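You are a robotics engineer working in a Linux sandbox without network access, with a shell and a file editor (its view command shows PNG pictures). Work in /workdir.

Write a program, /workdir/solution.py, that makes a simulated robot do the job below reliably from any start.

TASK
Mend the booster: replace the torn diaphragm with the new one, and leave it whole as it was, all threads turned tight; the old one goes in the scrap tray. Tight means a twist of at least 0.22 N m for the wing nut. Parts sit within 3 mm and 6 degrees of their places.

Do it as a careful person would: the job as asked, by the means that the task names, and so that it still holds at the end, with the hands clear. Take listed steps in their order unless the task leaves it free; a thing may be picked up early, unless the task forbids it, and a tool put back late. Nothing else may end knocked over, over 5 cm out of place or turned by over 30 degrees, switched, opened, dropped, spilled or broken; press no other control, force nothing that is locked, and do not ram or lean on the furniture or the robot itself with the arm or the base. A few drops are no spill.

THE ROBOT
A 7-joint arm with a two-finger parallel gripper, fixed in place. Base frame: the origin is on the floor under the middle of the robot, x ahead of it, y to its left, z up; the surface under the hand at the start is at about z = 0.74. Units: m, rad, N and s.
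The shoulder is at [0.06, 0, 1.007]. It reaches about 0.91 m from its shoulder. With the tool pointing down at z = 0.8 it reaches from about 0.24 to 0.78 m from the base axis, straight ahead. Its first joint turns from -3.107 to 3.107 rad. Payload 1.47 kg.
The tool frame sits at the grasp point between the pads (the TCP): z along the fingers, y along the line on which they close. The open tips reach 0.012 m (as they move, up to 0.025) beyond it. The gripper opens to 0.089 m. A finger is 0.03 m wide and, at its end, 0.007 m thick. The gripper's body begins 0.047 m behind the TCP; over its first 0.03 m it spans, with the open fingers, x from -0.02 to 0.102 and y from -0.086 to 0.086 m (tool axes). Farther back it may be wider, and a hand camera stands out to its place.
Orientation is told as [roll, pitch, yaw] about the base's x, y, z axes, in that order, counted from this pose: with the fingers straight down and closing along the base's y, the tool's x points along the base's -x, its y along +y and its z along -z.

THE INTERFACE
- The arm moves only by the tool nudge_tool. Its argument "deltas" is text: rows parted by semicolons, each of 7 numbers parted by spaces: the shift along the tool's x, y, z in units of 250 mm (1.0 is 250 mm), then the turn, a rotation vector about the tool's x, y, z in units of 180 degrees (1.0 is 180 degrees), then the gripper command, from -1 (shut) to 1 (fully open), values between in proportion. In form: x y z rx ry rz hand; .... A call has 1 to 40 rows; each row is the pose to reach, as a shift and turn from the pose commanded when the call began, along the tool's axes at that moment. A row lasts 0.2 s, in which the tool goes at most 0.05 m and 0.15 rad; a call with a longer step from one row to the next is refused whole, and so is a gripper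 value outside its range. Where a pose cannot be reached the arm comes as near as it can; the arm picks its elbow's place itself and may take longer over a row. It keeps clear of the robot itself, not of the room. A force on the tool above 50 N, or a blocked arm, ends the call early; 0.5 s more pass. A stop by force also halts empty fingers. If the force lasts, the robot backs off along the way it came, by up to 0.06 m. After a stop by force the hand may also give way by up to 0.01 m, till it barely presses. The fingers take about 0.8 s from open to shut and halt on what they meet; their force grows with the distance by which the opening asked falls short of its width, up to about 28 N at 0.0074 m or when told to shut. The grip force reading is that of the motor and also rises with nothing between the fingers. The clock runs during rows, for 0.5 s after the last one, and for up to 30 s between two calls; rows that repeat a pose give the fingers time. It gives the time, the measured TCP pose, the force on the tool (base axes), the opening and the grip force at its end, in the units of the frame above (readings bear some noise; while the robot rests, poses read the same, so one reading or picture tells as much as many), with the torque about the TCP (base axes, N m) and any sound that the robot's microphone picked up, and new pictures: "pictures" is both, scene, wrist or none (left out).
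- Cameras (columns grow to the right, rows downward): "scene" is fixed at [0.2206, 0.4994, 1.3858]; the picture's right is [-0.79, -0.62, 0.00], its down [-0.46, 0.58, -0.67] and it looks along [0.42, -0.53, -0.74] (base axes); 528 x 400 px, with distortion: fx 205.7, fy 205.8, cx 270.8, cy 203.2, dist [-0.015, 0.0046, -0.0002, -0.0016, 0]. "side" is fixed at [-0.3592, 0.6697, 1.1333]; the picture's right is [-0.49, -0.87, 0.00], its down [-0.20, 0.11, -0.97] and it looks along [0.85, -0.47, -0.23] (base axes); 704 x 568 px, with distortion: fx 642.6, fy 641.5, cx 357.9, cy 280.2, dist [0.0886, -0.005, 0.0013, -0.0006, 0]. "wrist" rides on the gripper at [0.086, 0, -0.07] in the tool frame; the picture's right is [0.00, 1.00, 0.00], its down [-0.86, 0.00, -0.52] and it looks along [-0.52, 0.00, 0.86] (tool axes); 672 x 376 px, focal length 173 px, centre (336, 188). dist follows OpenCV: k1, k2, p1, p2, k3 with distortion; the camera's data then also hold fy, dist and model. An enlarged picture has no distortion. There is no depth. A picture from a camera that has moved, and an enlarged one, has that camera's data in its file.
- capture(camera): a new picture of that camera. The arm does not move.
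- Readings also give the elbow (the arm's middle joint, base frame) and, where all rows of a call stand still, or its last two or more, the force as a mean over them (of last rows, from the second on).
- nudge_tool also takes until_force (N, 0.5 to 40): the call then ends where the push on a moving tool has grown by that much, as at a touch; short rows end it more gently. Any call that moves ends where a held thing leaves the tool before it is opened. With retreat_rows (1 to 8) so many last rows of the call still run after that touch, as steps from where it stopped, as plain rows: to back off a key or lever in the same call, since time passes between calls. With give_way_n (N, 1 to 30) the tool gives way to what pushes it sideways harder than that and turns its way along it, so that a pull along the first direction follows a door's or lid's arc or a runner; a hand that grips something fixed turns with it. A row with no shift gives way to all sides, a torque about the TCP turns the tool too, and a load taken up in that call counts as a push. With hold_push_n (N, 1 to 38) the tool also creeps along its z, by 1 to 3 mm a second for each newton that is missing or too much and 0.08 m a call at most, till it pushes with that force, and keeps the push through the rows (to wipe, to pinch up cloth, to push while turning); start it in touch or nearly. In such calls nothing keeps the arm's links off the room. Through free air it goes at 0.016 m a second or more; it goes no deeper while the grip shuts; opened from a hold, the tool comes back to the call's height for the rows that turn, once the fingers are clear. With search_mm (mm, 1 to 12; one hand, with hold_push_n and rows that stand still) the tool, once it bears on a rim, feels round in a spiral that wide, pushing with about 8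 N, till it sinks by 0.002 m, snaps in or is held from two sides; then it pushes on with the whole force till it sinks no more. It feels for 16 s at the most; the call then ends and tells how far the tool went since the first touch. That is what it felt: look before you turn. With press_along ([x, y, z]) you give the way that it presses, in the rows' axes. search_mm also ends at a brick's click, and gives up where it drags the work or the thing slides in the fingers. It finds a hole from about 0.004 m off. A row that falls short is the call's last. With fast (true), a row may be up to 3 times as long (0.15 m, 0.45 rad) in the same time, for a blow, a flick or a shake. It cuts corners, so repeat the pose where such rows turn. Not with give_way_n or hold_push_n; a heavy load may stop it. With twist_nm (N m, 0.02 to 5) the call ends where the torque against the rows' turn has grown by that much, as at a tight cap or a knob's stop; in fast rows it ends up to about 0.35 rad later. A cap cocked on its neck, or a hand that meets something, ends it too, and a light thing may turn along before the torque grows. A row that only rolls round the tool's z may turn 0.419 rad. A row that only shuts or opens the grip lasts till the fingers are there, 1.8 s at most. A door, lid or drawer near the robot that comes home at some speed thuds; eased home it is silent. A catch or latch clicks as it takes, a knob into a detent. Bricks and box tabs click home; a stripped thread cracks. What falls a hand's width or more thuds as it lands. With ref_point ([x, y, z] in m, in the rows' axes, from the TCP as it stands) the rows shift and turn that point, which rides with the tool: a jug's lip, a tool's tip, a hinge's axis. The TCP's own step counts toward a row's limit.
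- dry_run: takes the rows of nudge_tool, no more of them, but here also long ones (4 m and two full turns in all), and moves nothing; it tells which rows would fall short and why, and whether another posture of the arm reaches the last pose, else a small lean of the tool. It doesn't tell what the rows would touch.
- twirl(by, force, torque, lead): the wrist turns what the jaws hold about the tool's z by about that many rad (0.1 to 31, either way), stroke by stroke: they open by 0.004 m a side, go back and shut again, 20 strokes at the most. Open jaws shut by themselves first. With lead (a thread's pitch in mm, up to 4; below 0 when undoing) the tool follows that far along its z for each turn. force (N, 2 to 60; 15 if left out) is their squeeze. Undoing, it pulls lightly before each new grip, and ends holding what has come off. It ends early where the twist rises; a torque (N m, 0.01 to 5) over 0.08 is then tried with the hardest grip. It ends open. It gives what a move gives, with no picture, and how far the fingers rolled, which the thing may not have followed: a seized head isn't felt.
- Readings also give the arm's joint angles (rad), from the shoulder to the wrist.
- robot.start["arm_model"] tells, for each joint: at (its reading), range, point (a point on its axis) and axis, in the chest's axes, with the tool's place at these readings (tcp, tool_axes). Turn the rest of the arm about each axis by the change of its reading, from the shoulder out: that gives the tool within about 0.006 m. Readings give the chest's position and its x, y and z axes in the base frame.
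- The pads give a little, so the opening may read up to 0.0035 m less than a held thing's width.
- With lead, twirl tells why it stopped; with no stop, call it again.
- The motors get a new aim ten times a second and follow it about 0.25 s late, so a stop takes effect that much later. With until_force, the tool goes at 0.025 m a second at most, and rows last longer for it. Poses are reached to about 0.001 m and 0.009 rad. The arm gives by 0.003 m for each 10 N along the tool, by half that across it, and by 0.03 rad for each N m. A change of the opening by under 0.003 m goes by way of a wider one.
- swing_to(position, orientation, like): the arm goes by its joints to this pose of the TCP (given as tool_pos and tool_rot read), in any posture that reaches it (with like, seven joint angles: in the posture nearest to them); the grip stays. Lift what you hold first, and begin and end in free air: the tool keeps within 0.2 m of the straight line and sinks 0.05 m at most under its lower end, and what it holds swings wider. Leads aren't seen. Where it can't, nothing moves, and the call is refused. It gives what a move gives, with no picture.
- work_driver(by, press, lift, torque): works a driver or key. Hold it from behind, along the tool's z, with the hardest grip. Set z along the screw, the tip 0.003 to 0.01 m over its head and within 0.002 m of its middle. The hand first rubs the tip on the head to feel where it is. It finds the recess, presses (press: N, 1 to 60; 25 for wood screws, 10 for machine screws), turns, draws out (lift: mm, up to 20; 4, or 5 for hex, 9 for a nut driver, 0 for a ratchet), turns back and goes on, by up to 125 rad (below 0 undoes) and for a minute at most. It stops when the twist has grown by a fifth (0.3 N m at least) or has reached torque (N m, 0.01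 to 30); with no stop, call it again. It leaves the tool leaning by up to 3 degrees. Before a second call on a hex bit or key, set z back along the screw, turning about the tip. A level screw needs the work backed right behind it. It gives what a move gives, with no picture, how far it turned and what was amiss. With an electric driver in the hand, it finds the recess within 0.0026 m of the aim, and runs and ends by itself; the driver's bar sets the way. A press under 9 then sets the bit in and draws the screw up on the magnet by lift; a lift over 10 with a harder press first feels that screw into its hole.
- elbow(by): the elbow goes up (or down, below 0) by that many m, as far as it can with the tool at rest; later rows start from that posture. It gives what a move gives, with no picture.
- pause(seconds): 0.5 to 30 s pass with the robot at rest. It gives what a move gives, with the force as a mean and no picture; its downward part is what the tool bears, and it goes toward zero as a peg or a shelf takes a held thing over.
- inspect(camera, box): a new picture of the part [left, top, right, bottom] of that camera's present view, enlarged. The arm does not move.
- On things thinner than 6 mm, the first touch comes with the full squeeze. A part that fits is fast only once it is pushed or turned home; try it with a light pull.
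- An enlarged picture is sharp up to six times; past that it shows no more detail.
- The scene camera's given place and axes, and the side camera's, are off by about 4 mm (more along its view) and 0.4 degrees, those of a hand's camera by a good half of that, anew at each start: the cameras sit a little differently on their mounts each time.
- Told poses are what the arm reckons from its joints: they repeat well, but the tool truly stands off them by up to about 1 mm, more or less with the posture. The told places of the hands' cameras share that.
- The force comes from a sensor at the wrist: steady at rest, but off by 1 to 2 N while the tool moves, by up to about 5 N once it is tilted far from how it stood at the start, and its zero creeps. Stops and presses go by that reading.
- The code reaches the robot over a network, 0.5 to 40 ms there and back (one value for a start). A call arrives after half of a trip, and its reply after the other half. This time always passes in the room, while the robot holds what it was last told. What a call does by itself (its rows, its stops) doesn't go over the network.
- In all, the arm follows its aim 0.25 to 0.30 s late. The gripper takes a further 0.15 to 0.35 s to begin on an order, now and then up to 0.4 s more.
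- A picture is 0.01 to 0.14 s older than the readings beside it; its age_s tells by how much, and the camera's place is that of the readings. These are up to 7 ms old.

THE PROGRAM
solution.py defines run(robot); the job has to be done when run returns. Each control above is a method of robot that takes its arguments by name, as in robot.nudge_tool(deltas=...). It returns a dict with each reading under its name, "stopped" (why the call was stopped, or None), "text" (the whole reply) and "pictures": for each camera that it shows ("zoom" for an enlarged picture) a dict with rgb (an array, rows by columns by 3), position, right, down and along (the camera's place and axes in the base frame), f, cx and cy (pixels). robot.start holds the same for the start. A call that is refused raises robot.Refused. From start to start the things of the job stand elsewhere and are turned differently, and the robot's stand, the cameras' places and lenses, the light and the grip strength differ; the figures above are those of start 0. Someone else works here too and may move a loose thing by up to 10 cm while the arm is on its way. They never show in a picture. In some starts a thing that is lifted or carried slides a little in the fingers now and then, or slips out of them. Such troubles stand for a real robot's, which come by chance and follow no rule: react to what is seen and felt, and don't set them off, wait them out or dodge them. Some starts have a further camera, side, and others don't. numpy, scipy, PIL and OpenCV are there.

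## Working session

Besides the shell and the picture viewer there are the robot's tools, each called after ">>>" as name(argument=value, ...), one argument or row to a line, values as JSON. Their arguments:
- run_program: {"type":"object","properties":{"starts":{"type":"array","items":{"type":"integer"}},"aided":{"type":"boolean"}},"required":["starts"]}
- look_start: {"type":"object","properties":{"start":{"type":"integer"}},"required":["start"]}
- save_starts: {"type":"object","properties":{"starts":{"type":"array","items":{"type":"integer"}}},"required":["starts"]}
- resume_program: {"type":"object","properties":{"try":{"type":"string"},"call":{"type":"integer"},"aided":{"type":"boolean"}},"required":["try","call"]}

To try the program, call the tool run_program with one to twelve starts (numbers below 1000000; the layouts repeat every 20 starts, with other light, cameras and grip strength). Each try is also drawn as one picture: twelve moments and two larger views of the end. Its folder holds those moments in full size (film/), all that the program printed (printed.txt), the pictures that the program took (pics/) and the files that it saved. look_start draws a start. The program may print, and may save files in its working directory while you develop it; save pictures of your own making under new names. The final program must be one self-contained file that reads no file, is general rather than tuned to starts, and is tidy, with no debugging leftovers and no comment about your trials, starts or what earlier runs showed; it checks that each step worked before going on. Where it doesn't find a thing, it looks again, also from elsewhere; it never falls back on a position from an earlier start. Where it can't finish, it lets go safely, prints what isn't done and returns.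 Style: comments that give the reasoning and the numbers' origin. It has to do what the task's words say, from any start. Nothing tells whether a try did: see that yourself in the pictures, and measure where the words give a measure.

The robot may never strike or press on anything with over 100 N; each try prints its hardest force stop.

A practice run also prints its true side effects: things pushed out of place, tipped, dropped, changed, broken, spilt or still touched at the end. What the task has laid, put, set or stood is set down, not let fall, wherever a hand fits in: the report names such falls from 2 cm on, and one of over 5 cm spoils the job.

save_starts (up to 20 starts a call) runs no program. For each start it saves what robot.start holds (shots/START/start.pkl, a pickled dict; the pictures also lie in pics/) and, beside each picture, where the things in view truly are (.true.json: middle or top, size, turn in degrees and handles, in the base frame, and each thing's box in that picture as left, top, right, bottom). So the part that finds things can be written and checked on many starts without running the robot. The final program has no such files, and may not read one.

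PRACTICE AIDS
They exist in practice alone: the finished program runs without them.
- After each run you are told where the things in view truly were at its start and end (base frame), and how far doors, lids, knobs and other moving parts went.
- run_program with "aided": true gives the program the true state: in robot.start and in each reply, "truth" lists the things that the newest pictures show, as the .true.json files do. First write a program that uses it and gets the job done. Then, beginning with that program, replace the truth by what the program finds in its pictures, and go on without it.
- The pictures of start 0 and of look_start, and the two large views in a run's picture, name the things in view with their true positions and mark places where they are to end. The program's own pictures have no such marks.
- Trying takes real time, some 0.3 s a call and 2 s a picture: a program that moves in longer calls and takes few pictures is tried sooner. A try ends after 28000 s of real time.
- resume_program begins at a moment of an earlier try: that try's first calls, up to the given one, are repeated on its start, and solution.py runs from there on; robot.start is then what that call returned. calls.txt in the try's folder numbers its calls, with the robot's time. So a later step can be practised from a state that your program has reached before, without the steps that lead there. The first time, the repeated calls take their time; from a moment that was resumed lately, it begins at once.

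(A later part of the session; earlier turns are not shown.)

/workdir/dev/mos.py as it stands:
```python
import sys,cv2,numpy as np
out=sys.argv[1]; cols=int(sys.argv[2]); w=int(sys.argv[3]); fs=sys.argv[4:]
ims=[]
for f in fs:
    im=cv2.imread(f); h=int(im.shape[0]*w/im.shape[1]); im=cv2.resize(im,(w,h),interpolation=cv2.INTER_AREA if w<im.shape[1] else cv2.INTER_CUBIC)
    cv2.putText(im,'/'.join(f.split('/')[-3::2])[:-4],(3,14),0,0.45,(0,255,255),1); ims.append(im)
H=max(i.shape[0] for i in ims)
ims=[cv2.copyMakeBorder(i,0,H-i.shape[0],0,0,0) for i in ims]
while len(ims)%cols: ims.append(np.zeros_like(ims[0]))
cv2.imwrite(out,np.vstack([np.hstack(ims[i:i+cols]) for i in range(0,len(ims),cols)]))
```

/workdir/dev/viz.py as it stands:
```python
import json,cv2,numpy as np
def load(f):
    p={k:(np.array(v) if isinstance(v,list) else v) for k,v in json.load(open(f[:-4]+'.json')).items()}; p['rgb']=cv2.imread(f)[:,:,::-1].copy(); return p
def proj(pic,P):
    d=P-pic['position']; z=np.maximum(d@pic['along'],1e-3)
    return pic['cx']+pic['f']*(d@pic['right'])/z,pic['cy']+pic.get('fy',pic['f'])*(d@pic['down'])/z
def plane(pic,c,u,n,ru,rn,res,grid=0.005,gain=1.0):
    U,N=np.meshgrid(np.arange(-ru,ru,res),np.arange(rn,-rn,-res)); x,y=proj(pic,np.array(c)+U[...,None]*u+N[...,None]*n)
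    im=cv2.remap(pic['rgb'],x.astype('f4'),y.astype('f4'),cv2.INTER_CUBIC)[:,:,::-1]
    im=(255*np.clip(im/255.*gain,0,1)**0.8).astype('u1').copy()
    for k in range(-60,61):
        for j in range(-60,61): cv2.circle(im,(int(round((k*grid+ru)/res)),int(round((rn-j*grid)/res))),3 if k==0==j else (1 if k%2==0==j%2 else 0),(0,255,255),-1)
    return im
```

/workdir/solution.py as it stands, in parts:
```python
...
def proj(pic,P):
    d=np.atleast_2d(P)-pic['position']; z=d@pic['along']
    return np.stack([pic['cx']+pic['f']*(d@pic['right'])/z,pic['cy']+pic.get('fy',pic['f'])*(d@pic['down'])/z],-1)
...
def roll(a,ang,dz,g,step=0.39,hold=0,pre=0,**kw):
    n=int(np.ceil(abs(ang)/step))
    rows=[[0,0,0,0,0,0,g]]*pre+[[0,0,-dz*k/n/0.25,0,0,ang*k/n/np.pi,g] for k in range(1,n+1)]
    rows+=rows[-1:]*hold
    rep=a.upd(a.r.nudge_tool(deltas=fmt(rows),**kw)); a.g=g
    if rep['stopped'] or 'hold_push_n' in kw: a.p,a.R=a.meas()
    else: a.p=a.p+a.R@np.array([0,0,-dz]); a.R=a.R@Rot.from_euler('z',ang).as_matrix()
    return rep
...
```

```bash
cd /workdir; d=$(ls -d runs/* | tail -1); echo $d; tail -4 $d/printed.txt | cut -c1-170; ls $d/pics/*zoom*.png | xargs -n1 basename | tr '\n' ' '; tail -1 $d/calls.txt
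```

```text
runs/006_start0
plate t490.0 p[0.1864, 0.4887, 0.811] rot[0.0, 0.002, 0.435] F[0.7, 0.1, 0.1] mFNone T[0.01, 0.12, 0.01] w0.0888 ff0.1 j7 -2.44 st=None
t496.5 p[0.2942, 0.2935, 1.0507] rot[-0.004, 0.005, -0.52] F[0.6, 0.1, -0.2] mF[0.44, -0.13, -0.04] T[0.0, 0.09, -0.01] w0.0888 ff0.1 j7 -1.49 st=None
t499.9 p[0.2941, 0.2935, 1.0507] rot[-0.004, 0.005, -0.52] F[0.6, 0.1, 0.1] mF[0.55, -0.01, 0.04] T[0.0, 0.08, -0.01] w0.0000 ff23.1 j7 -1.49 st=None
t504.4 p[0.2946, 0.294, 1.0507] rot[-0.004, -0.002, -2.093] F[0.2, -0.1, 0.0] mF[0.36, -0.04, -0.09] T[0.02, 0.04, 0.0] w0.0000 ff22.4 j7 -0.02 st=None
186_zoom.png 187_zoom.png 189_zoom.png 190_zoom.png 192_zoom.png 193_zoom.png 195_zoom.png 196_zoom.png 198_zoom.png 199_zoom.png 205_zoom.png 209_zoom.png 215_zoom.png 220_zoom.png 224_zoom.png 229_zoom.png 234_zoom.png 240_zoom.png 244_zoom.png 248_zoom.png 254_zoom.png 259_zoom.png 263_zoom.png 267_zoom.png 273_zoom.png 278_zoom.png 283_zoom.png 287_zoom.png 292_zoom.png 298_zoom.png 302_zoom.png 306_zoom.png 311_zoom.png 317_zoom.png 322_zoom.png 325_zoom.png 328_zoom.png 291 514.9 s nudge_tool
```

```bash
cd /workdir; p=runs/006_start0/pics; python3 dev/mos.py v/a.png 4 440 $p/{186,189,190,192,205,209,229,234,240,267,278,287}_zoom.png
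cat > dev/m2.py <<'EOF'
import sys; sys.path.insert(0,'dev')
from viz import *
p='runs/006_start0/pics/%03d_zoom.png'
Z=np.array([0,0,1.])
X=lambda y:-np.array([np.cos(y),np.sin(y),0]); Y=lambda y:np.array([-np.sin(y),np.cos(y),0])
c=np.array([0.2941,0.2935,1.0507+0.06])
ims=[plane(load(p%k),c,ax,Z,0.13,0.12,0.0005,grid=0.01,gain=1.3) for k,ax in[(322,Y(-0.52)),(325,Y(-0.52)),(328,X(-2.093))]]
cv2.imwrite('v/b.png',np.hstack(ims))
EOF
python3 dev/m2.py
```

```text
(no output)
```

View /workdir/v/a.png

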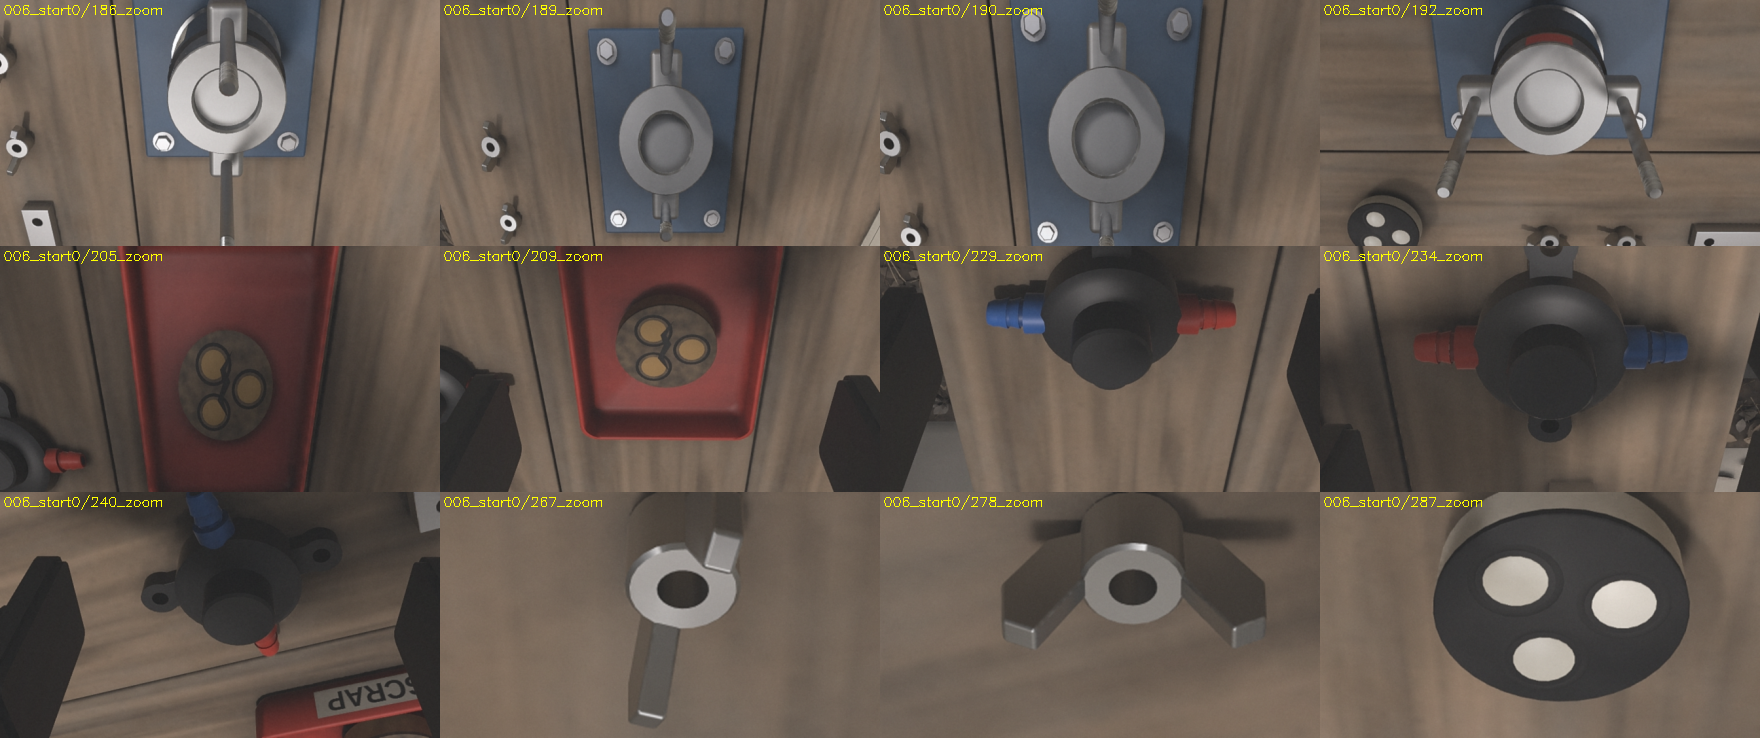

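View /workdir/v/b.png

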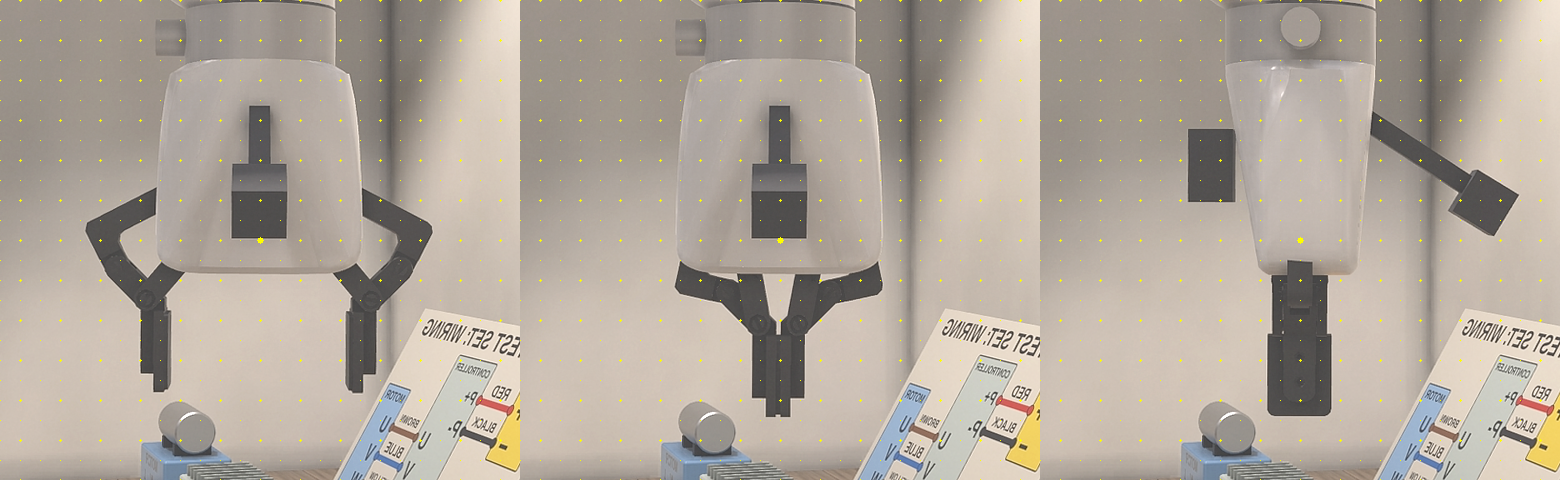

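```bash
cd /workdir
mkdir -p src; cat > src/a_geometry.py <<'EOF'
import itertools

import cv2
import numpy as np
from scipy.spatial import ConvexHull
from scipy.spatial.transform import Rotation

MM = 0.001
DEG = np.pi / 180


# --------------------------------------------------------------------------------------
# Poses are 4 x 4 matrices.
# --------------------------------------------------------------------------------------

def pose(x=0.0, y=0.0, z=0.0, yaw=0.0):
    c, s = np.cos(yaw), np.sin(yaw)
    return np.array([[c, -s, 0, x], [s, c, 0, y], [0, 0, 1, z], [0, 0, 0, 1.0]])


def step(six):
    """The pose of a shift and a rotation vector; many of them give many poses."""
    six = np.asarray(six, float)
    out = np.zeros(six.shape[:-1] + (4, 4))
    out[..., :3, :3] = Rotation.from_rotvec(six[..., 3:]).as_matrix()
    out[..., :3, 3] = six[..., :3]
    out[..., 3, 3] = 1
    return out


def unstep(T):
    return np.r_[T[:3, 3], Rotation.from_matrix(T[:3, :3]).as_rotvec()]


def inv(T):
    return np.linalg.inv(T)


def apply(T, points):
    return np.asarray(points) @ T[:3, :3].T + T[:3, 3]


def raised(T, by):
    return pose(z=by) @ T


def at_height(T, z):
    return raised(T, z - T[2, 3])


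def yaw_of(T):
    return np.arctan2(T[1, 0], T[0, 0])


def tilt_of(T):
    return np.arccos(np.clip(T[2, 2], -1, 1))


def level(T):
    """The upright pose nearest to T."""
    return pose(*T[:3, 3], np.arctan2(T[1, 0] - T[0, 1], T[0, 0] + T[1, 1]))


def gap(A, B):
    """How far apart two poses are, seen from above."""
    return float(np.hypot(*(A[:2, 3] - B[:2, 3])))


def wrap(angle, period=2 * np.pi):
    return (angle + period / 2) % period - period / 2


def grid(*axes):
    return np.stack(np.meshgrid(*axes, indexing="ij"), -1).reshape(-1, len(axes))


def span(half, pitch):
    n = int(round(half / pitch))
    return np.arange(-n, n + 1) * pitch


# --------------------------------------------------------------------------------------
# Shapes serve both to fit outlines to pictures and to keep the hand clear of things.
# --------------------------------------------------------------------------------------

def ring(r, z, x=0.0, y=0.0):
    n = 4 * int(np.clip(r, 4, 12))
    a = np.arange(n) * 2 * np.pi / n
    return np.c_[x + r * np.cos(a), y + r * np.sin(a), np.full(n, float(z))]


def lathe(*profile, x=0.0, y=0.0):
    """A round solid from its (radius, height) pairs."""
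    return np.vstack([ring(r, z, x, y) for r, z in profile])


def block(xs, ys, zs):
    return grid(xs, ys, zs).astype(float)


def rounded(half_x, half_y, r, z):
    """The outline of a rectangle with round corners."""
    a = np.radians([q + k for q in (0, 90, 180, 270) for k in (1, 22, 45, 68, 89)])
    x, y = np.cos(a), np.sin(a)
    return np.c_[np.sign(x) * (half_x - r) + r * x, np.sign(y) * (half_y - r) + r * y, np.full(len(a), float(z))]


def both(*clouds):
    """Each cloud of points, and the same half a turn round."""
    return [c * s for c in clouds for s in ([1, 1, 1], [-1, -1, 1])]


class Shape:
    """Convex solids (point clouds) with closed lines and coloured spots on them, all given in mm."""

    def __init__(self, solids, lines=(), tints=None, pitch=1.5):
        self.solids, self.lines = list(solids), list(lines)
        self.tints = {name: np.asarray(spots, float) for name, spots in (tints or {}).items()}
        self.corners = np.vstack(self.solids) * MM
        self.planes, edges = [], []
        for cloud in self.solids:
            hull = ConvexHull(cloud)
            normals = hull.equations[:, :3]
            self.planes.append(np.unique(np.round(hull.equations * [1, 1, 1, MM], 7), axis=0))
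            for i, k in itertools.product(range(len(normals)), range(3)):
                j = hull.neighbors[i, k]
                if j > i and normals[i] @ normals[j] < 0.9999:
                    edges.append((*cloud[np.delete(hull.simplices[i], k)], normals[i], normals[j]))
        for line in self.lines:
            edges += [(a, b, np.zeros(3), np.zeros(3)) for a, b in zip(line, np.roll(line, 1, 0))]
        rows = []
        for a, b, left, right in edges:
            length = np.linalg.norm(b - a)
            n = max(1, int(round(length / pitch)))
            rows += [np.r_[(a + (b - a) * (k + 0.5) / n) * MM, (b - a) / n * MM, left, right] for k in range(n)]
        rows = np.array(rows)
        rows = rows[self.distance(rows[:, :3]) > -0.2 * MM]
        self.points, self.runs, self.left, self.right = np.split(rows, 4, axis=1)

    def distance(self, points):
        """A lower bound of the distance from each point to the shape; below 0 inside."""
        return np.min([(points @ p[:, :3].T + p[:, 3]).max(1) for p in self.planes], axis=0)

    def hides(self, points, eye, skin=0.15 * MM):
        """Which points the shape, less a thin skin, hides from the eye."""
        hidden = np.zeros(len(points), bool)
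        for p in self.planes:
            start = points @ p[:, :3].T + p[:, 3] + skin
            rate = (eye - points) @ p[:, :3].T + 1e-12
            cross = -start / rate
            enter = np.where(rate < 0, cross, 0).max(1).clip(0, None)
            leave = np.where(rate > 0, cross, 1).min(1).clip(None, 1)
            hidden |= enter < leave
        return hidden

    def outline(self, eye):
        """Which edge points show from the eye: silhouettes, folds of over 35 degrees, and lines."""
        ray = eye - self.points
        left, right = (ray * self.left).sum(1), (ray * self.right).sum(1)
        fold = (self.left * self.right).sum(1) < np.cos(35 * DEG)
        shown = np.flatnonzero((left * right < 0) | (fold & (left >= 0) & (right >= 0)))
        return shown[~self.hides(self.points[shown], eye)]
EOF
cat > dev/par.py <<'EOF'
# parametrised models for measuring
def m_nut(r=7.5,rt=7.0,h=12.,hole=3.3,t=2.,ax=7.,az=2.,bx=18.,bz=13.,cx=17.,cz=22.,dx=13.,dz=22.,ex=6.5,ez=11.,ch=1.0):
    wing=np.array([(x,y,z) for x,z in((ax,az),(bx,bz),(cx,cz),(dx,dz),(ex,ez)) for y in(-t,t)])
    return Shape([lathe((r,0),(r,h-ch),(rt,h))]+both(wing),[ring(hole,h)],pitch=1.0)
def m_bar(l=47.,w=10.,h=10.,hole=3.8,s=36.):
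    return Shape([block((-l,l),(-w,w),(0,h))],both(ring(hole,h,s)))
def m_head(r=26.,h=16.,r2=19.,h2=21.,rb=14.,top=32.,l0=0.,l1=8.,lr=8.5,lw=7.,hole=3.7,bz=11.,br=7.5,b1=33.,b2r=5.8,b3r=4.5,b3=46.):
    barb=[lathe((br,22),(br,b1))[:,[0,2,1]]+[0,0,bz],lathe((b2r,b1),(b2r,39),(b3r,b3))[:,[0,2,1]]+[0,0,bz]]
    return Shape([lathe((r,0),(r,h),(r2,h2)),lathe((rb,h),(rb,top))]+both(lathe((lr,l0),(lr,l1),x=36),block((22,36),(-lw,lw),(l0,l1)),*barb),both(ring(hole,l1,36)))
def m_plate(r=26.,h=14.,l0=3.,l1=11.,lr=8.5,lw=7.,hole=3.7,dx=13.,dy=9.,dr=5.5,cr=5.5,ri=22.,ro=23.6):
    return Shape([lathe((r,0),(r,h))]+both(lathe((lr,l0),(lr,l1),x=36),block((22,36),(-lw,lw),(l0,l1))),both(ring(hole,l1,36),ring(dr,h,dx,dy),ring(dr,h,dx,-dy))+[ring(cr,h),ring(ri,h),ring(ro,h)])
def m_dia(r=26.,h=18.,h0=6.,sr=16.,pr=6.5,pd=13.,ph=18.):
    return Shape([lathe((r,h0),(r,h)),lathe((sr,0),(sr,h0))],[ring(pr,ph,pd*np.cos(a),pd*np.sin(a)) for a in np.radians([90,210,330])])
def m_body(bx=70.,by=55.,bh=5.,sx=56.,sy=41.,wr=8.,wh=6.5,mr=31.,mh=58.,hr=30.,hh=78.,rr=17.,lx=46.,ly=9.,l0=56.,l1=70.,top=158.,tr=1.8,ch=2.):
    return Shape([block((-bx,bx),(-by,by),(0,bh)),lathe((mr,bh),(mr,mh)),lathe((hr,mh),(hr,hh))]+both(lathe((wr,bh),(wr,wh),x=sx,y=sy),lathe((wr,bh),(wr,wh),x=sx,y=-sy),block((26,lx),(-ly,ly),(l0,l1)),lathe((3,l1),(3,top-ch),(tr,top),x=36)),[ring(rr,hh)],pitch=2.5)
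def m_tray(x=65.,y=50.,r=10.,h=24.,t=3.):
    return Shape([np.vstack([rounded(x,y,r,0),rounded(x,y,r,h)])],[rounded(x-t,y-t,r-t,h)],pitch=3)
EOF
cat > src/c_vision.py <<'EOF'
# --------------------------------------------------------------------------------------
# Vision: outlines of the shapes, fitted to the edges in the hand camera's pictures.
# --------------------------------------------------------------------------------------

class View:
    """One picture of the hand camera. Its place is the told one, times the mount's error."""

    def __init__(self, picture, mount=np.eye(4), opening=OPEN):
        self.rgb = picture["rgb"].astype(np.float32)
        self.smooth = cv2.GaussianBlur(self.rgb, (0, 0), 0.9)
        self.f, self.centre = picture["f"], np.array([picture["cx"], picture["cy"]])
        self.told = np.eye(4)
        axes = np.c_[picture["right"], picture["down"], picture["along"]]
        self.told[:3, :3], self.told[:3, 3] = Rotation.from_matrix(axes).as_matrix(), picture["position"]
        self.tool = self.told @ inv(CAMERA)
        self.camera = self.told @ mount
        self.fingers = (fingers(opening), self.tool)

    def pixels(self, points):
        """Where points, given in the camera's axes, lie in the picture."""
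        return self.centre + self.f * points[..., :2] / np.maximum(points[..., 2:], 1e-3)

    def project(self, points):
        return self.pixels(apply(inv(self.camera), points))

    def inside(self, pixels, margin=2):
        return ((pixels >= margin) & (pixels < np.array(self.rgb.shape[1::-1]) - 1 - margin)).all(-1)

    def free_sight(self, points, blockers=()):
        """Which points of the room lie in the picture with neither the hand nor a blocker before them."""
        seen = self.inside(self.project(points))
        for shape, T in (self.fingers, *blockers):
            back = inv(T)
            seen[seen] = ~shape.hides(apply(back, points[seen]), apply(back, self.camera[:3, 3]), skin=-0.3 * MM)
        return seen

    def outline(self, shape, T, blockers=()):
        shown = shape.outline(apply(inv(T), self.camera[:3, 3]))
        return shown[self.free_sight(apply(T, shape.points[shown]), blockers)]

    def edges_near(self, shape, shown, to_camera, reach):
        """Look across each outline point for the likeliest edge within reach (m).

        Gives the normals, the places found, each point's share of the outline's length,
        how clear its edge is (0 to 1), and the size of a pixel (m)."""
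        points = apply(to_camera, shape.points[shown])
        at = self.pixels(points)
        run = self.pixels(apply(to_camera, shape.points[shown] + shape.runs[shown])) - at
        length = np.linalg.norm(run, axis=1) + 1e-9
        along = run / length[:, None]
        normal = along[:, ::-1] * [1, -1]
        pixel = np.median(points[:, 2]) / self.f
        wide = max(reach / pixel, 1.5)
        offsets = span(wide + 1.5, 0.5)
        line = at[:, None] + offsets[:, None] * normal[:, None]
        profile = np.mean([sample(self.smooth, line + k * along[:, None]) for k in (-1.5, 0, 1.5)], axis=0)
        slope = np.linalg.norm(profile[:, 2:] - profile[:, :-2], axis=2)
        contrast = slope / (profile[:, 1:-1].mean(2) + DARK)
        before, here, after = slope[:, :-2], slope[:, 1:-1], slope[:, 2:]
        clear = contrast[:, 1:-1] ** 2 / (contrast[:, 1:-1] ** 2 + FAINT ** 2) * ((here >= before) & (here > after))
        best = (clear * np.exp(-0.5 * (offsets[2:-2] / (0.7 * wide)) ** 2)).argmax(1)
        a, b, c, clear = (v[np.arange(len(best)), best] for v in (before, here, after, clear))
        offset = offsets[2:-2][best] + np.clip(0.25 * (a - c) / np.minimum(a - 2 * b + c, -1e-6), -0.25, 0.25)
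        return normal, at + offset[:, None] * normal, length / length.sum(), clear, pixel


def sample(image, pixels):
    pixels = np.ascontiguousarray(pixels, np.float32)
    return cv2.remap(image, pixels, None, cv2.INTER_LINEAR, borderMode=cv2.BORDER_REPLICATE)


def fit(shape, views, T, slack, reach, blockers=(), mount_slack=None):
    """Move T till the shape's outline lies on the edges of all views.

    slack says how far T may be off along and about its own axes (0: not at all), reach
    how far off an edge may lie at first. With mount_slack the camera's mount is fitted too.
    Gives the pose, the share of the outline that has an edge, and the mount's correction."""
    slack = np.r_[slack, np.zeros(6) if mount_slack is None else mount_slack]
    free = np.flatnonzero(slack)
    x = np.zeros(12)

    def to_camera(view, x):
        return inv(view.camera @ step(x[6:])) @ T @ step(x[:6])

    support = 0.0
    for radius in np.r_[np.geomspace(reach, FINE, 6), FINE, FINE]:
        found = []
        for view in views:
            shown = view.outline(shape, view.camera @ to_camera(view, x), blockers)
            if len(shown) >= 12:
                found.append((view, shape.points[shown], *view.edges_near(shape, shown, to_camera(view, x), radius)))
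        if not found:
            return T, 0.0, np.eye(4)

        def misses(x):
            return np.concatenate([((view.pixels(apply(to_camera(view, x), points)) - edge) * normal).sum(1) * pixel
                                   for view, points, normal, edge, _, _, pixel in found])

        share = np.concatenate([f[4] * f[5] for f in found])
        pixel = np.concatenate([np.full(len(f[1]), f[6]) for f in found])
        scatter = np.maximum(0.3 * radius, 0.5 * pixel)
        for _ in range(3):
            miss = misses(x)
            slopes = np.stack([(misses(x + 1e-5 * np.eye(12)[k]) - miss) / 1e-5 for k in free], 1)
            # Neighbouring points err alike, so an outline counts as some 40 measures.
            weight = 40 * share / scatter ** 2 / (1 + (miss / scatter) ** 2) ** 2
            prior = slack[free] ** -2.0
            x[free] -= np.linalg.solve(slopes.T @ (slopes * weight[:, None]) + np.diag(prior),
                                       slopes.T @ (weight * miss) + prior * x[free])
        support = float(share @ np.exp(-0.5 * (misses(x) / (1.5 * scatter)) ** 2)) / len(found)
    return T @ step(x[:6]), support, step(x[6:])
EOF
cat > src/b_models.py <<'EOF'
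OPEN = 0.0888
DARK, FAINT, FINE = 20.0, 0.03, 0.6 * MM
CAMERA = np.array([[0, -0.8575, -0.5145, 0.086], [1, 0, 0, 0], [0, -0.5145, 0.8575, -0.07], [0, 0, 0, 1]])

def tip_reach(opening):
    return 0.012 + np.sqrt(0.055 ** 2 - (opening / 2 - 0.0089) ** 2) - np.sqrt(0.055 ** 2 - (OPEN / 2 - 0.0089) ** 2)

import functools
@functools.lru_cache(None)
def _fingers(w):
    y, z = w / 2, tip_reach(w * MM) / MM
    return Shape(both(block((-15.5, 15.5), (y, y + 6.5), (z - 40, z)), block((-10, 10), (y + 6, y + 14), (z - 45, z - 9)),
                      np.vstack([block((-14, 14), (y + 3, y + 19), (z - 52, z - 38)), block((-14, 14), (12, y + 45), (-50,))]))
                 + [block((-22, 22), (-51, 51), (-60, -45))], pitch=8)
def fingers(opening):
    return _fingers(round(opening / MM))
EOF
cat > dev/env.py <<'EOF'
import sys,json,glob,os,pickle,time
for _f in sorted(glob.glob('/workdir/src/*.py')): exec(compile(open(_f).read(),_f,'exec'))
def load(f):
    p={k:(np.array(v) if isinstance(v,list) else v) for k,v in json.load(open(f[:-4]+'.json')).items()}; p['rgb']=cv2.imread(f)[:,:,::-1].copy(); return p
def draw(view,items,scale=1.0,gain=None,crop=None):
    im=view.rgb[:,:,::-1]; gain=gain or min(3,200/np.percentile(im,95)); im=cv2.resize(np.clip(im*gain,0,255).astype('u1'),None,fx=scale,fy=scale,interpolation=cv2.INTER_CUBIC); allp=[]
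    for it in items:
        shape,T=it[:2]; sh=view.outline(shape,T,it[2] if len(it)>2 else ())
        for p in view.project(apply(T,shape.points[sh])):
            q=(p+0.5)*scale-0.5; allp.append(q); cv2.circle(im,(int(q[0]*16),int(q[1]*16)),14,(0,255,0),-1,cv2.LINE_AA,4)
    return im
def sheet(ims,cols,out='/workdir/v/a.png',w=None):
    if w: ims=[cv2.resize(i,(w,int(i.shape[0]*w/i.shape[1])),interpolation=cv2.INTER_AREA) for i in ims]
    H=max(i.shape[0] for i in ims); W=max(i.shape[1] for i in ims)
    ims=[cv2.copyMakeBorder(i,0,H-i.shape[0],0,W-i.shape[1],0) for i in ims]
    while len(ims)%cols: ims.append(np.zeros_like(ims[0]))
    cv2.imwrite(out,np.vstack([np.hstack(ims[i:i+cols]) for i in range(0,len(ims),cols)]))
EOF
cat > dev/m3.py <<'EOF'
exec(open('dev/env.py').read()); exec(open('dev/par.py').read())
p=load('start0/pics/000_wrist.png'); s=pickle.load(open('shots/0/start.pkl','rb'))
R=Rotation.from_euler('xyz',s['tool_rot']).as_matrix()@np.diag([-1,1,-1]); print(R.T@np.c_[p['right'],p['down'],p['along']],R.T@(p['position']-s['tool_pos']))
P='runs/006_start0/pics/%03d_zoom.png'
psi=-np.pi/4; pump=pose(0.364,0.3644,0.74,psi)
# mount from the valve plate seen from four sides
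vs=[View(load(P%k)) for k in(302,306,311,317)]
T=pump@pose(-0.2,0,0); sh=m_plate()
t=time.time(); T,q,M=fit(sh,vs,T,[3e-3,3e-3,0,0,0,0.05],0.006,mount_slack=[4e-3]*3+[0.005]*3); print(time.time()-t,q,unstep(inv(pump)@T).round(4),unstep(M).round(4))
vs=[View(load(P%k),M) for k in(302,306,311,317)]
T,q,M2=fit(sh,vs,T,[3e-3,3e-3,0,0,0,0.05],0.002,mount_slack=[4e-3]*3+[0.005]*3); M=M@M2;print(q,unstep(inv(pump)@T).round(4),unstep(M).round(4))
vs=[View(load(P%k),M) for k in(302,306,311,317)]
ims=[draw(v,[(sh,T)]) for v in vs]
vs=[View(load(P%k),M) for k in(187,189,192,196)]; sh=m_body()
ims+=[draw(v,[(sh,pump)]) for v in vs]
sheet(ims,3); np.save('dev/M0.npy',M)
EOF
python3 dev/m3.py
```

```text
[[ 2.02796531e-04 -8.55767973e-01 -5.17316136e-01]
 [ 1.00000320e+00  6.21023819e-04 -4.42739469e-04]
 [ 6.00409059e-04 -5.17312362e-01  8.55767906e-01]] [ 0.08553866  0.00131145 -0.07032658]
0.19120240211486816 0.2592576850431717 [-2.008e-01  2.000e-04  0.000e+00  0.000e+00  0.000e+00 -1.750e-02] [-0.0017  0.0007 -0.0017  0.      0.0007 -0.0017]
0.28447443357862046 [-0.201   0.0004  0.      0.      0.     -0.0232] [-0.002   0.0007 -0.0027 -0.0006  0.0003 -0.0012]
```

View /workdir/v/a.png

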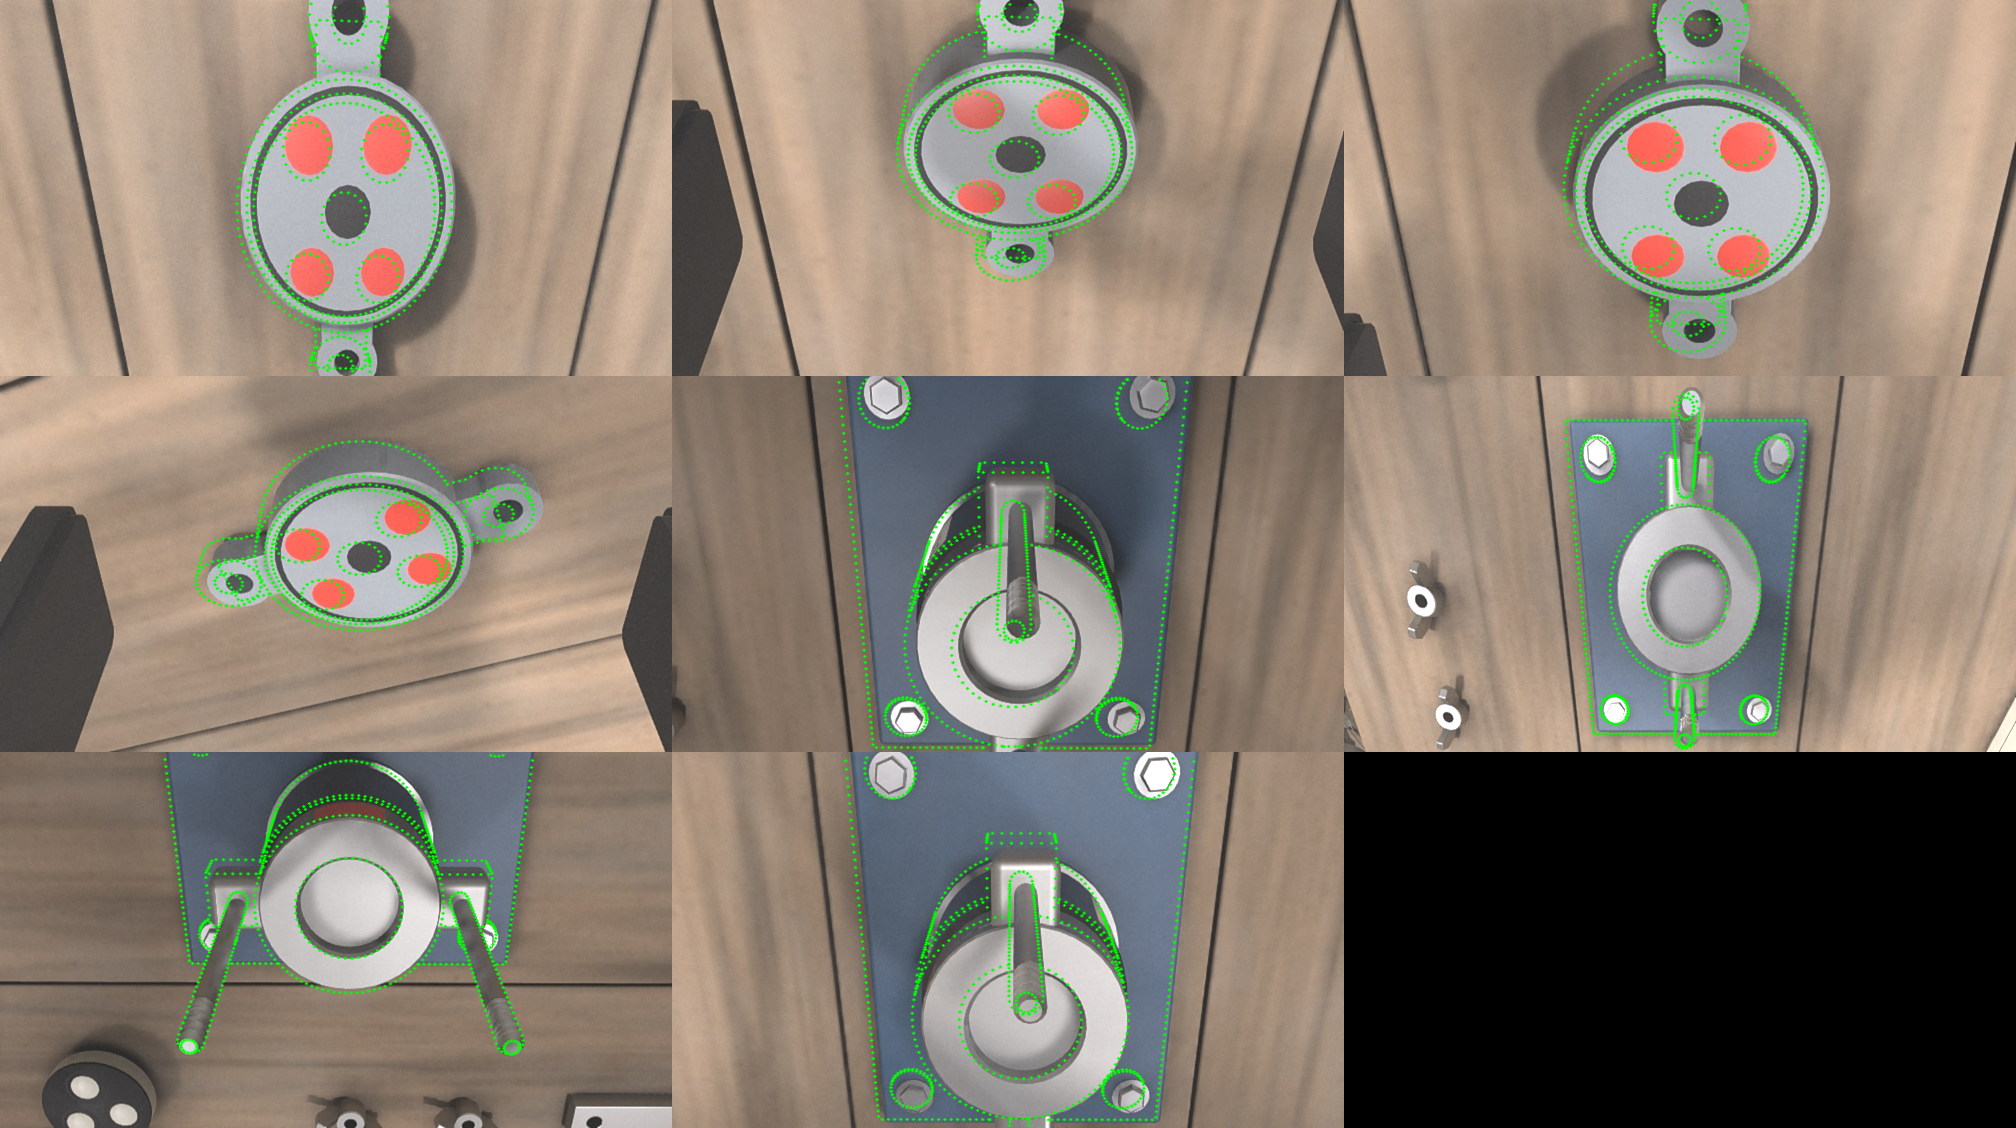

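```bash
cd /workdir; cat > dev/m4.py <<'EOF'
exec(open('dev/env.py').read())
np.set_printoptions(suppress=True,precision=4,linewidth=200)
ims=[]
for k in range(20):
    s=pickle.load(open(f'shots/{k}/start.pkl','rb')); p=s['pictures']['wrist']
    R=Rotation.from_euler('xyz',s['tool_rot']).as_matrix()@np.diag([-1,1,-1]); A=R.T@np.c_[p['right'],p['down'],p['along']]
    im=p['rgb'].astype(float); w=np.median(im[335:370,230:440].reshape(-1,3),0)
    print(k,R.T@(p['position']-s['tool_pos']),A[:,2],A[:,0],p['f'],p['cx'],p['cy'],w,w/w[1])
    ims.append(p['rgb'][:,:,::-1].copy())
sheet(ims,5,w=380)
EOF
python3 dev/m4.py
```

```text
0 [ 0.0855  0.0013 -0.0703] [-0.5173 -0.0004  0.8558] [0.0002 1.     0.0006] 173.0 336.0 188.0 [114. 108. 105.] [1.0556 1.     0.9722]
1 [ 0.085  -0.0002 -0.0706] [-0.5178 -0.0006  0.8555] [-0.0004  1.      0.0005] 173.0 336.0 188.0 [147. 139. 131.] [1.0576 1.     0.9424]
2 [ 0.0851  0.0007 -0.0707] [-0.5158  0.0005  0.8567] [ 0.0005  1.     -0.0004] 173.0 336.0 188.0 [148. 155. 153.] [0.9548 1.     0.9871]
3 [ 0.0846  0.0003 -0.0706] [-0.5168 -0.0006  0.8561] [-0.0014  1.     -0.0001] 173.0 336.0 188.0 [135. 130. 124.] [1.0385 1.     0.9538]
4 [ 0.0849 -0.0002 -0.0705] [-0.5159 -0.0001  0.8568] [-0.0017  1.     -0.0009] 173.0 336.0 188.0 [114. 113. 112.] [1.0088 1.     0.9912]
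5 [ 0.087   0.0008 -0.0705] [-0.5173 -0.002   0.8558] [-0.0017  1.      0.0014] 173.0 336.0 188.0 [205. 194. 179.] [1.0567 1.     0.9227]
6 [ 0.0848 -0.0008 -0.0704] [-0.5174 -0.0013  0.8557] [-0.0023  1.      0.0001] 173.0 336.0 188.0 [156. 146. 138.] [1.0685 1.     0.9452]
7 [ 0.0848  0.0002 -0.0705] [-0.5178 -0.0014  0.8555] [-0.0018  1.      0.0006] 173.0 336.0 188.0 [147. 139. 126.] [1.0576 1.     0.9065]
8 [ 0.0856 -0.0014 -0.0705] [-0.5181  0.0019  0.8553] [-0.001   1.     -0.0028] 173.0 336.0 188.0 [147. 149. 151.] [0.9866 1.     1.0134]
9 [ 0.0849  0.001  -0.0702] [-0.5178  0.0004  0.8556] [ 0.0003  1.     -0.0002] 173.0 336.0 188.0 [142. 129. 116.] [1.1008 1.     0.8992]
10 [ 0.0862 -0.0011 -0.0705] [-0.5162  0.0017  0.8565] [ 0.0004  1.     -0.0017] 173.0 336.0 188.0 [121. 119. 118.] [1.0168 1.     0.9916]
11 [ 0.0848  0.0011 -0.0705] [-0.5172  0.0003  0.8559] [0.0008 1.     0.    ] 173.0 336.0 188.0 [185. 183. 179.] [1.0109 1.     0.9781]
12 [ 0.0851 -0.0007 -0.0705] [-0.5176 -0.0006  0.8556] [-0.0002  1.      0.0004] 173.0 336.0 188.0 [154. 149. 137.] [1.0336 1.     0.9195]
13 [ 0.0857 -0.0009 -0.0706] [-0.5164 -0.0012  0.8564] [-0.0008  1.      0.0009] 173.0 336.0 188.0 [145. 143. 136.] [1.014 1.    0.951]
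14 [ 0.0868  0.0002 -0.0705] [-0.5183  0.0003  0.8552] [0.0006 1.     0.    ] 173.0 336.0 188.0 [177. 167. 153.] [1.0599 1.     0.9162]
15 [ 0.0847  0.0002 -0.0704] [-0.5179 -0.0008  0.8554] [-0.0017  1.     -0.0001] 173.0 336.0 188.0 [183. 180. 172.] [1.0167 1.     0.9556]
16 [ 0.0862 -0.0007 -0.0706] [-0.5171  0.0018  0.8559] [ 0.0003  1.     -0.002 ] 173.0 336.0 188.0 [133. 131. 129.] [1.0153 1.     0.9847]
17 [ 0.0846 -0.0006 -0.0704] [-0.5171  0.0017  0.8559] [ 0.0002  1.     -0.0019] 173.0 336.0 188.0 [118. 118. 120.] [1.     1.     1.0169]
18 [ 0.0856 -0.0012 -0.0707] [-0.5172  0.001   0.8559] [ 0.0002  1.     -0.0011] 173.0 336.0 188.0 [229. 218. 196.] [1.0505 1.     0.8991]
19 [ 0.0866 -0.0007 -0.0706] [-0.5171 -0.0021  0.8559] [-0.0002  1.      0.0023] 173.0 336.0 188.0 [164. 161. 158.] [1.0186 1.     0.9814]
```

View /workdir/v/a.png

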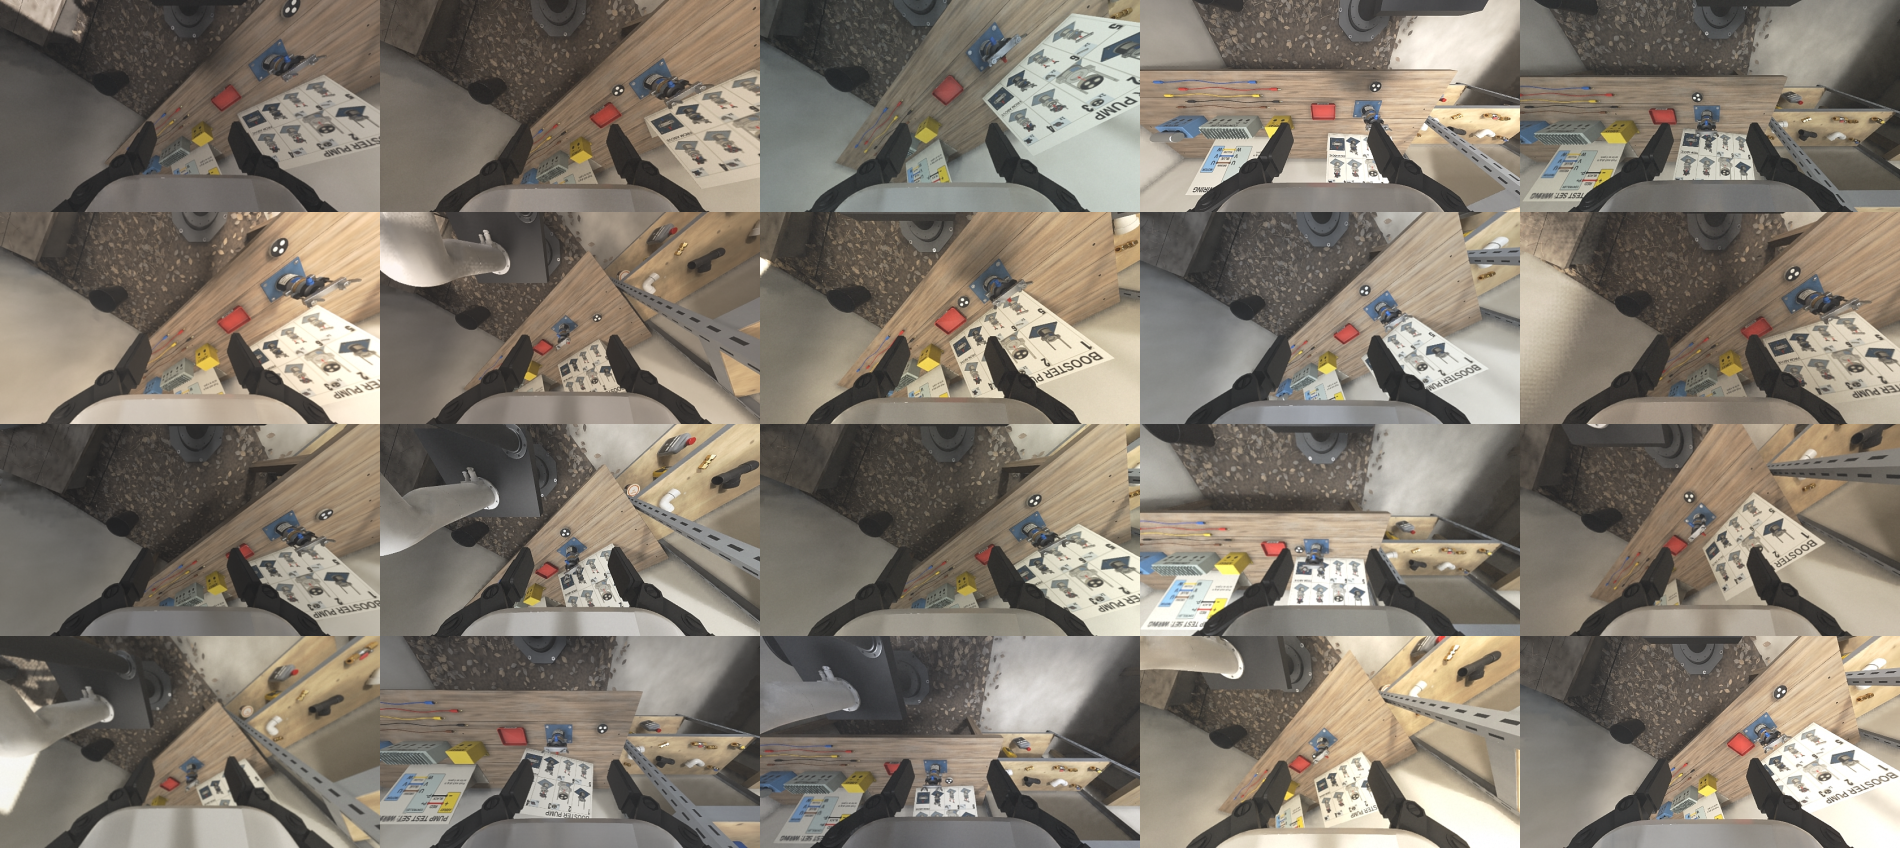

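```bash
cd /workdir; cat > dev/m4.py <<'EOF'
exec(open('dev/env.py').read())
import re
np.set_printoptions(suppress=True,precision=4,linewidth=200)
L=[l for l in open('runs/006_start0/printed.txt') if re.match('(tray|head|bar|nut|dia|plate) t',l)]
ks=[205,209,215,220,224,229,234,240,244,248,254,259,263,267,273,278,283,287,292,298,302,306,311,317]
for l,k in list(zip(L,ks))[8:]:
    p=load('runs/006_start0/pics/%03d_zoom.png'%k); pos=eval(re.search(r' p(\[.*?\])',l)[1]); rot=eval(re.search(r'rot(\[.*?\])',l)[1])
    R=Rotation.from_euler('xyz',rot).as_matrix()@np.diag([-1,1,-1]); A=R.T@np.c_[p['right'],p['down'],p['along']]
    print(k,rot,R.T@(p['position']-pos),p['position']-pos-R@[0.0857,0,-0.0705],A[:,2],A[:,0])
EOF
python3 dev/m4.py
```

```text
244 [-0.004, 0.0, -0.785] [ 0.0864  0.0009 -0.071 ] [0.0001 0.0011 0.0005] [-0.5158  0.0007  0.8567] [ 0.0006  1.     -0.0006]
248 [-0.005, 0.0, -0.785] [ 0.0863  0.0008 -0.0704] [ 0.0002  0.001  -0.0001] [-0.5168  0.0012  0.8561] [ 0.0014  1.     -0.0005]
254 [0.002, -0.004, 2.361] [ 0.0852 -0.0007 -0.0704] [ 0.0001  0.0008 -0.0001] [-0.5173 -0.0005  0.8558] [0.0006 1.     0.0009]
259 [0.0, 0.002, 0.438] [ 0.0853  0.0008 -0.0703] [-0.      0.0009 -0.0002] [-0.5168  0.0001  0.8561] [0.0003 1.     0.0001]
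263 [-0.004, 0.0, -0.786] [ 0.0863  0.0007 -0.0705] [0.0001 0.0009 0.    ] [-0.5175  0.0013  0.8556] [ 0.001  1.    -0.001]
267 [-0.004, -0.002, -0.785] [ 0.0865  0.0012 -0.0706] [0.0003 0.0014 0.0001] [-0.5163  0.0004  0.8564] [ 0.      1.     -0.0004]
273 [0.002, -0.002, 2.353] [ 0.0853 -0.0008 -0.0706] [0.0003 0.0009 0.0001] [-0.5168  0.0004  0.856 ] [0.0012 1.     0.0002]
278 [0.002, 0.002, 0.463] [ 0.0853  0.0008 -0.07  ] [-0.      0.0009 -0.0005] [-0.5176  0.0005  0.8557] [-0.0003  1.0001 -0.0008]
283 [-0.002, -0.002, -0.784] [ 0.0863  0.0008 -0.0706] [0.0001 0.001  0.0001] [-0.5165  0.0013  0.8563] [ 0.0009  1.     -0.0011]
287 [-0.003, 0.001, -0.785] [ 0.0861  0.0007 -0.0706] [0.0002 0.0007 0.0001] [-0.5163  0.0005  0.8565] [0.0013 1.     0.0001]
292 [0.004, -0.002, 2.358] [ 0.0854 -0.0009 -0.0704] [ 0.0004  0.0009 -0.0001] [-0.5172 -0.0003  0.8558] [0.0012 1.     0.0009]
298 [-0.002, 0.0, 0.464] [ 0.085   0.0009 -0.0706] [0.0002 0.0011 0.0001] [-0.5166  0.0007  0.8563] [ 0.0002  1.     -0.0007]
302 [-0.005, 0.002, -0.787] [ 0.0863  0.0007 -0.0706] [0.0001 0.001  0.0001] [-0.5161  0.0007  0.8565] [0.001 1.    0.   ]
306 [-0.005, 0.002, -0.787] [ 0.0862  0.001  -0.0704] [ 0.0004  0.0011 -0.0001] [-0.5162  0.0007  0.8565] [0.0013 1.     0.    ]
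311 [0.004, -0.002, 2.358] [ 0.0849 -0.0008 -0.0709] [-0.      0.0011  0.0004] [-0.5168  0.0002  0.856 ] [0.001  1.     0.0003]
317 [0.0, 0.002, 0.435] [ 0.0853  0.001  -0.0705] [-0.      0.0011  0.    ] [-0.5174  0.0011  0.8558] [-0.0002  1.     -0.0015]
```

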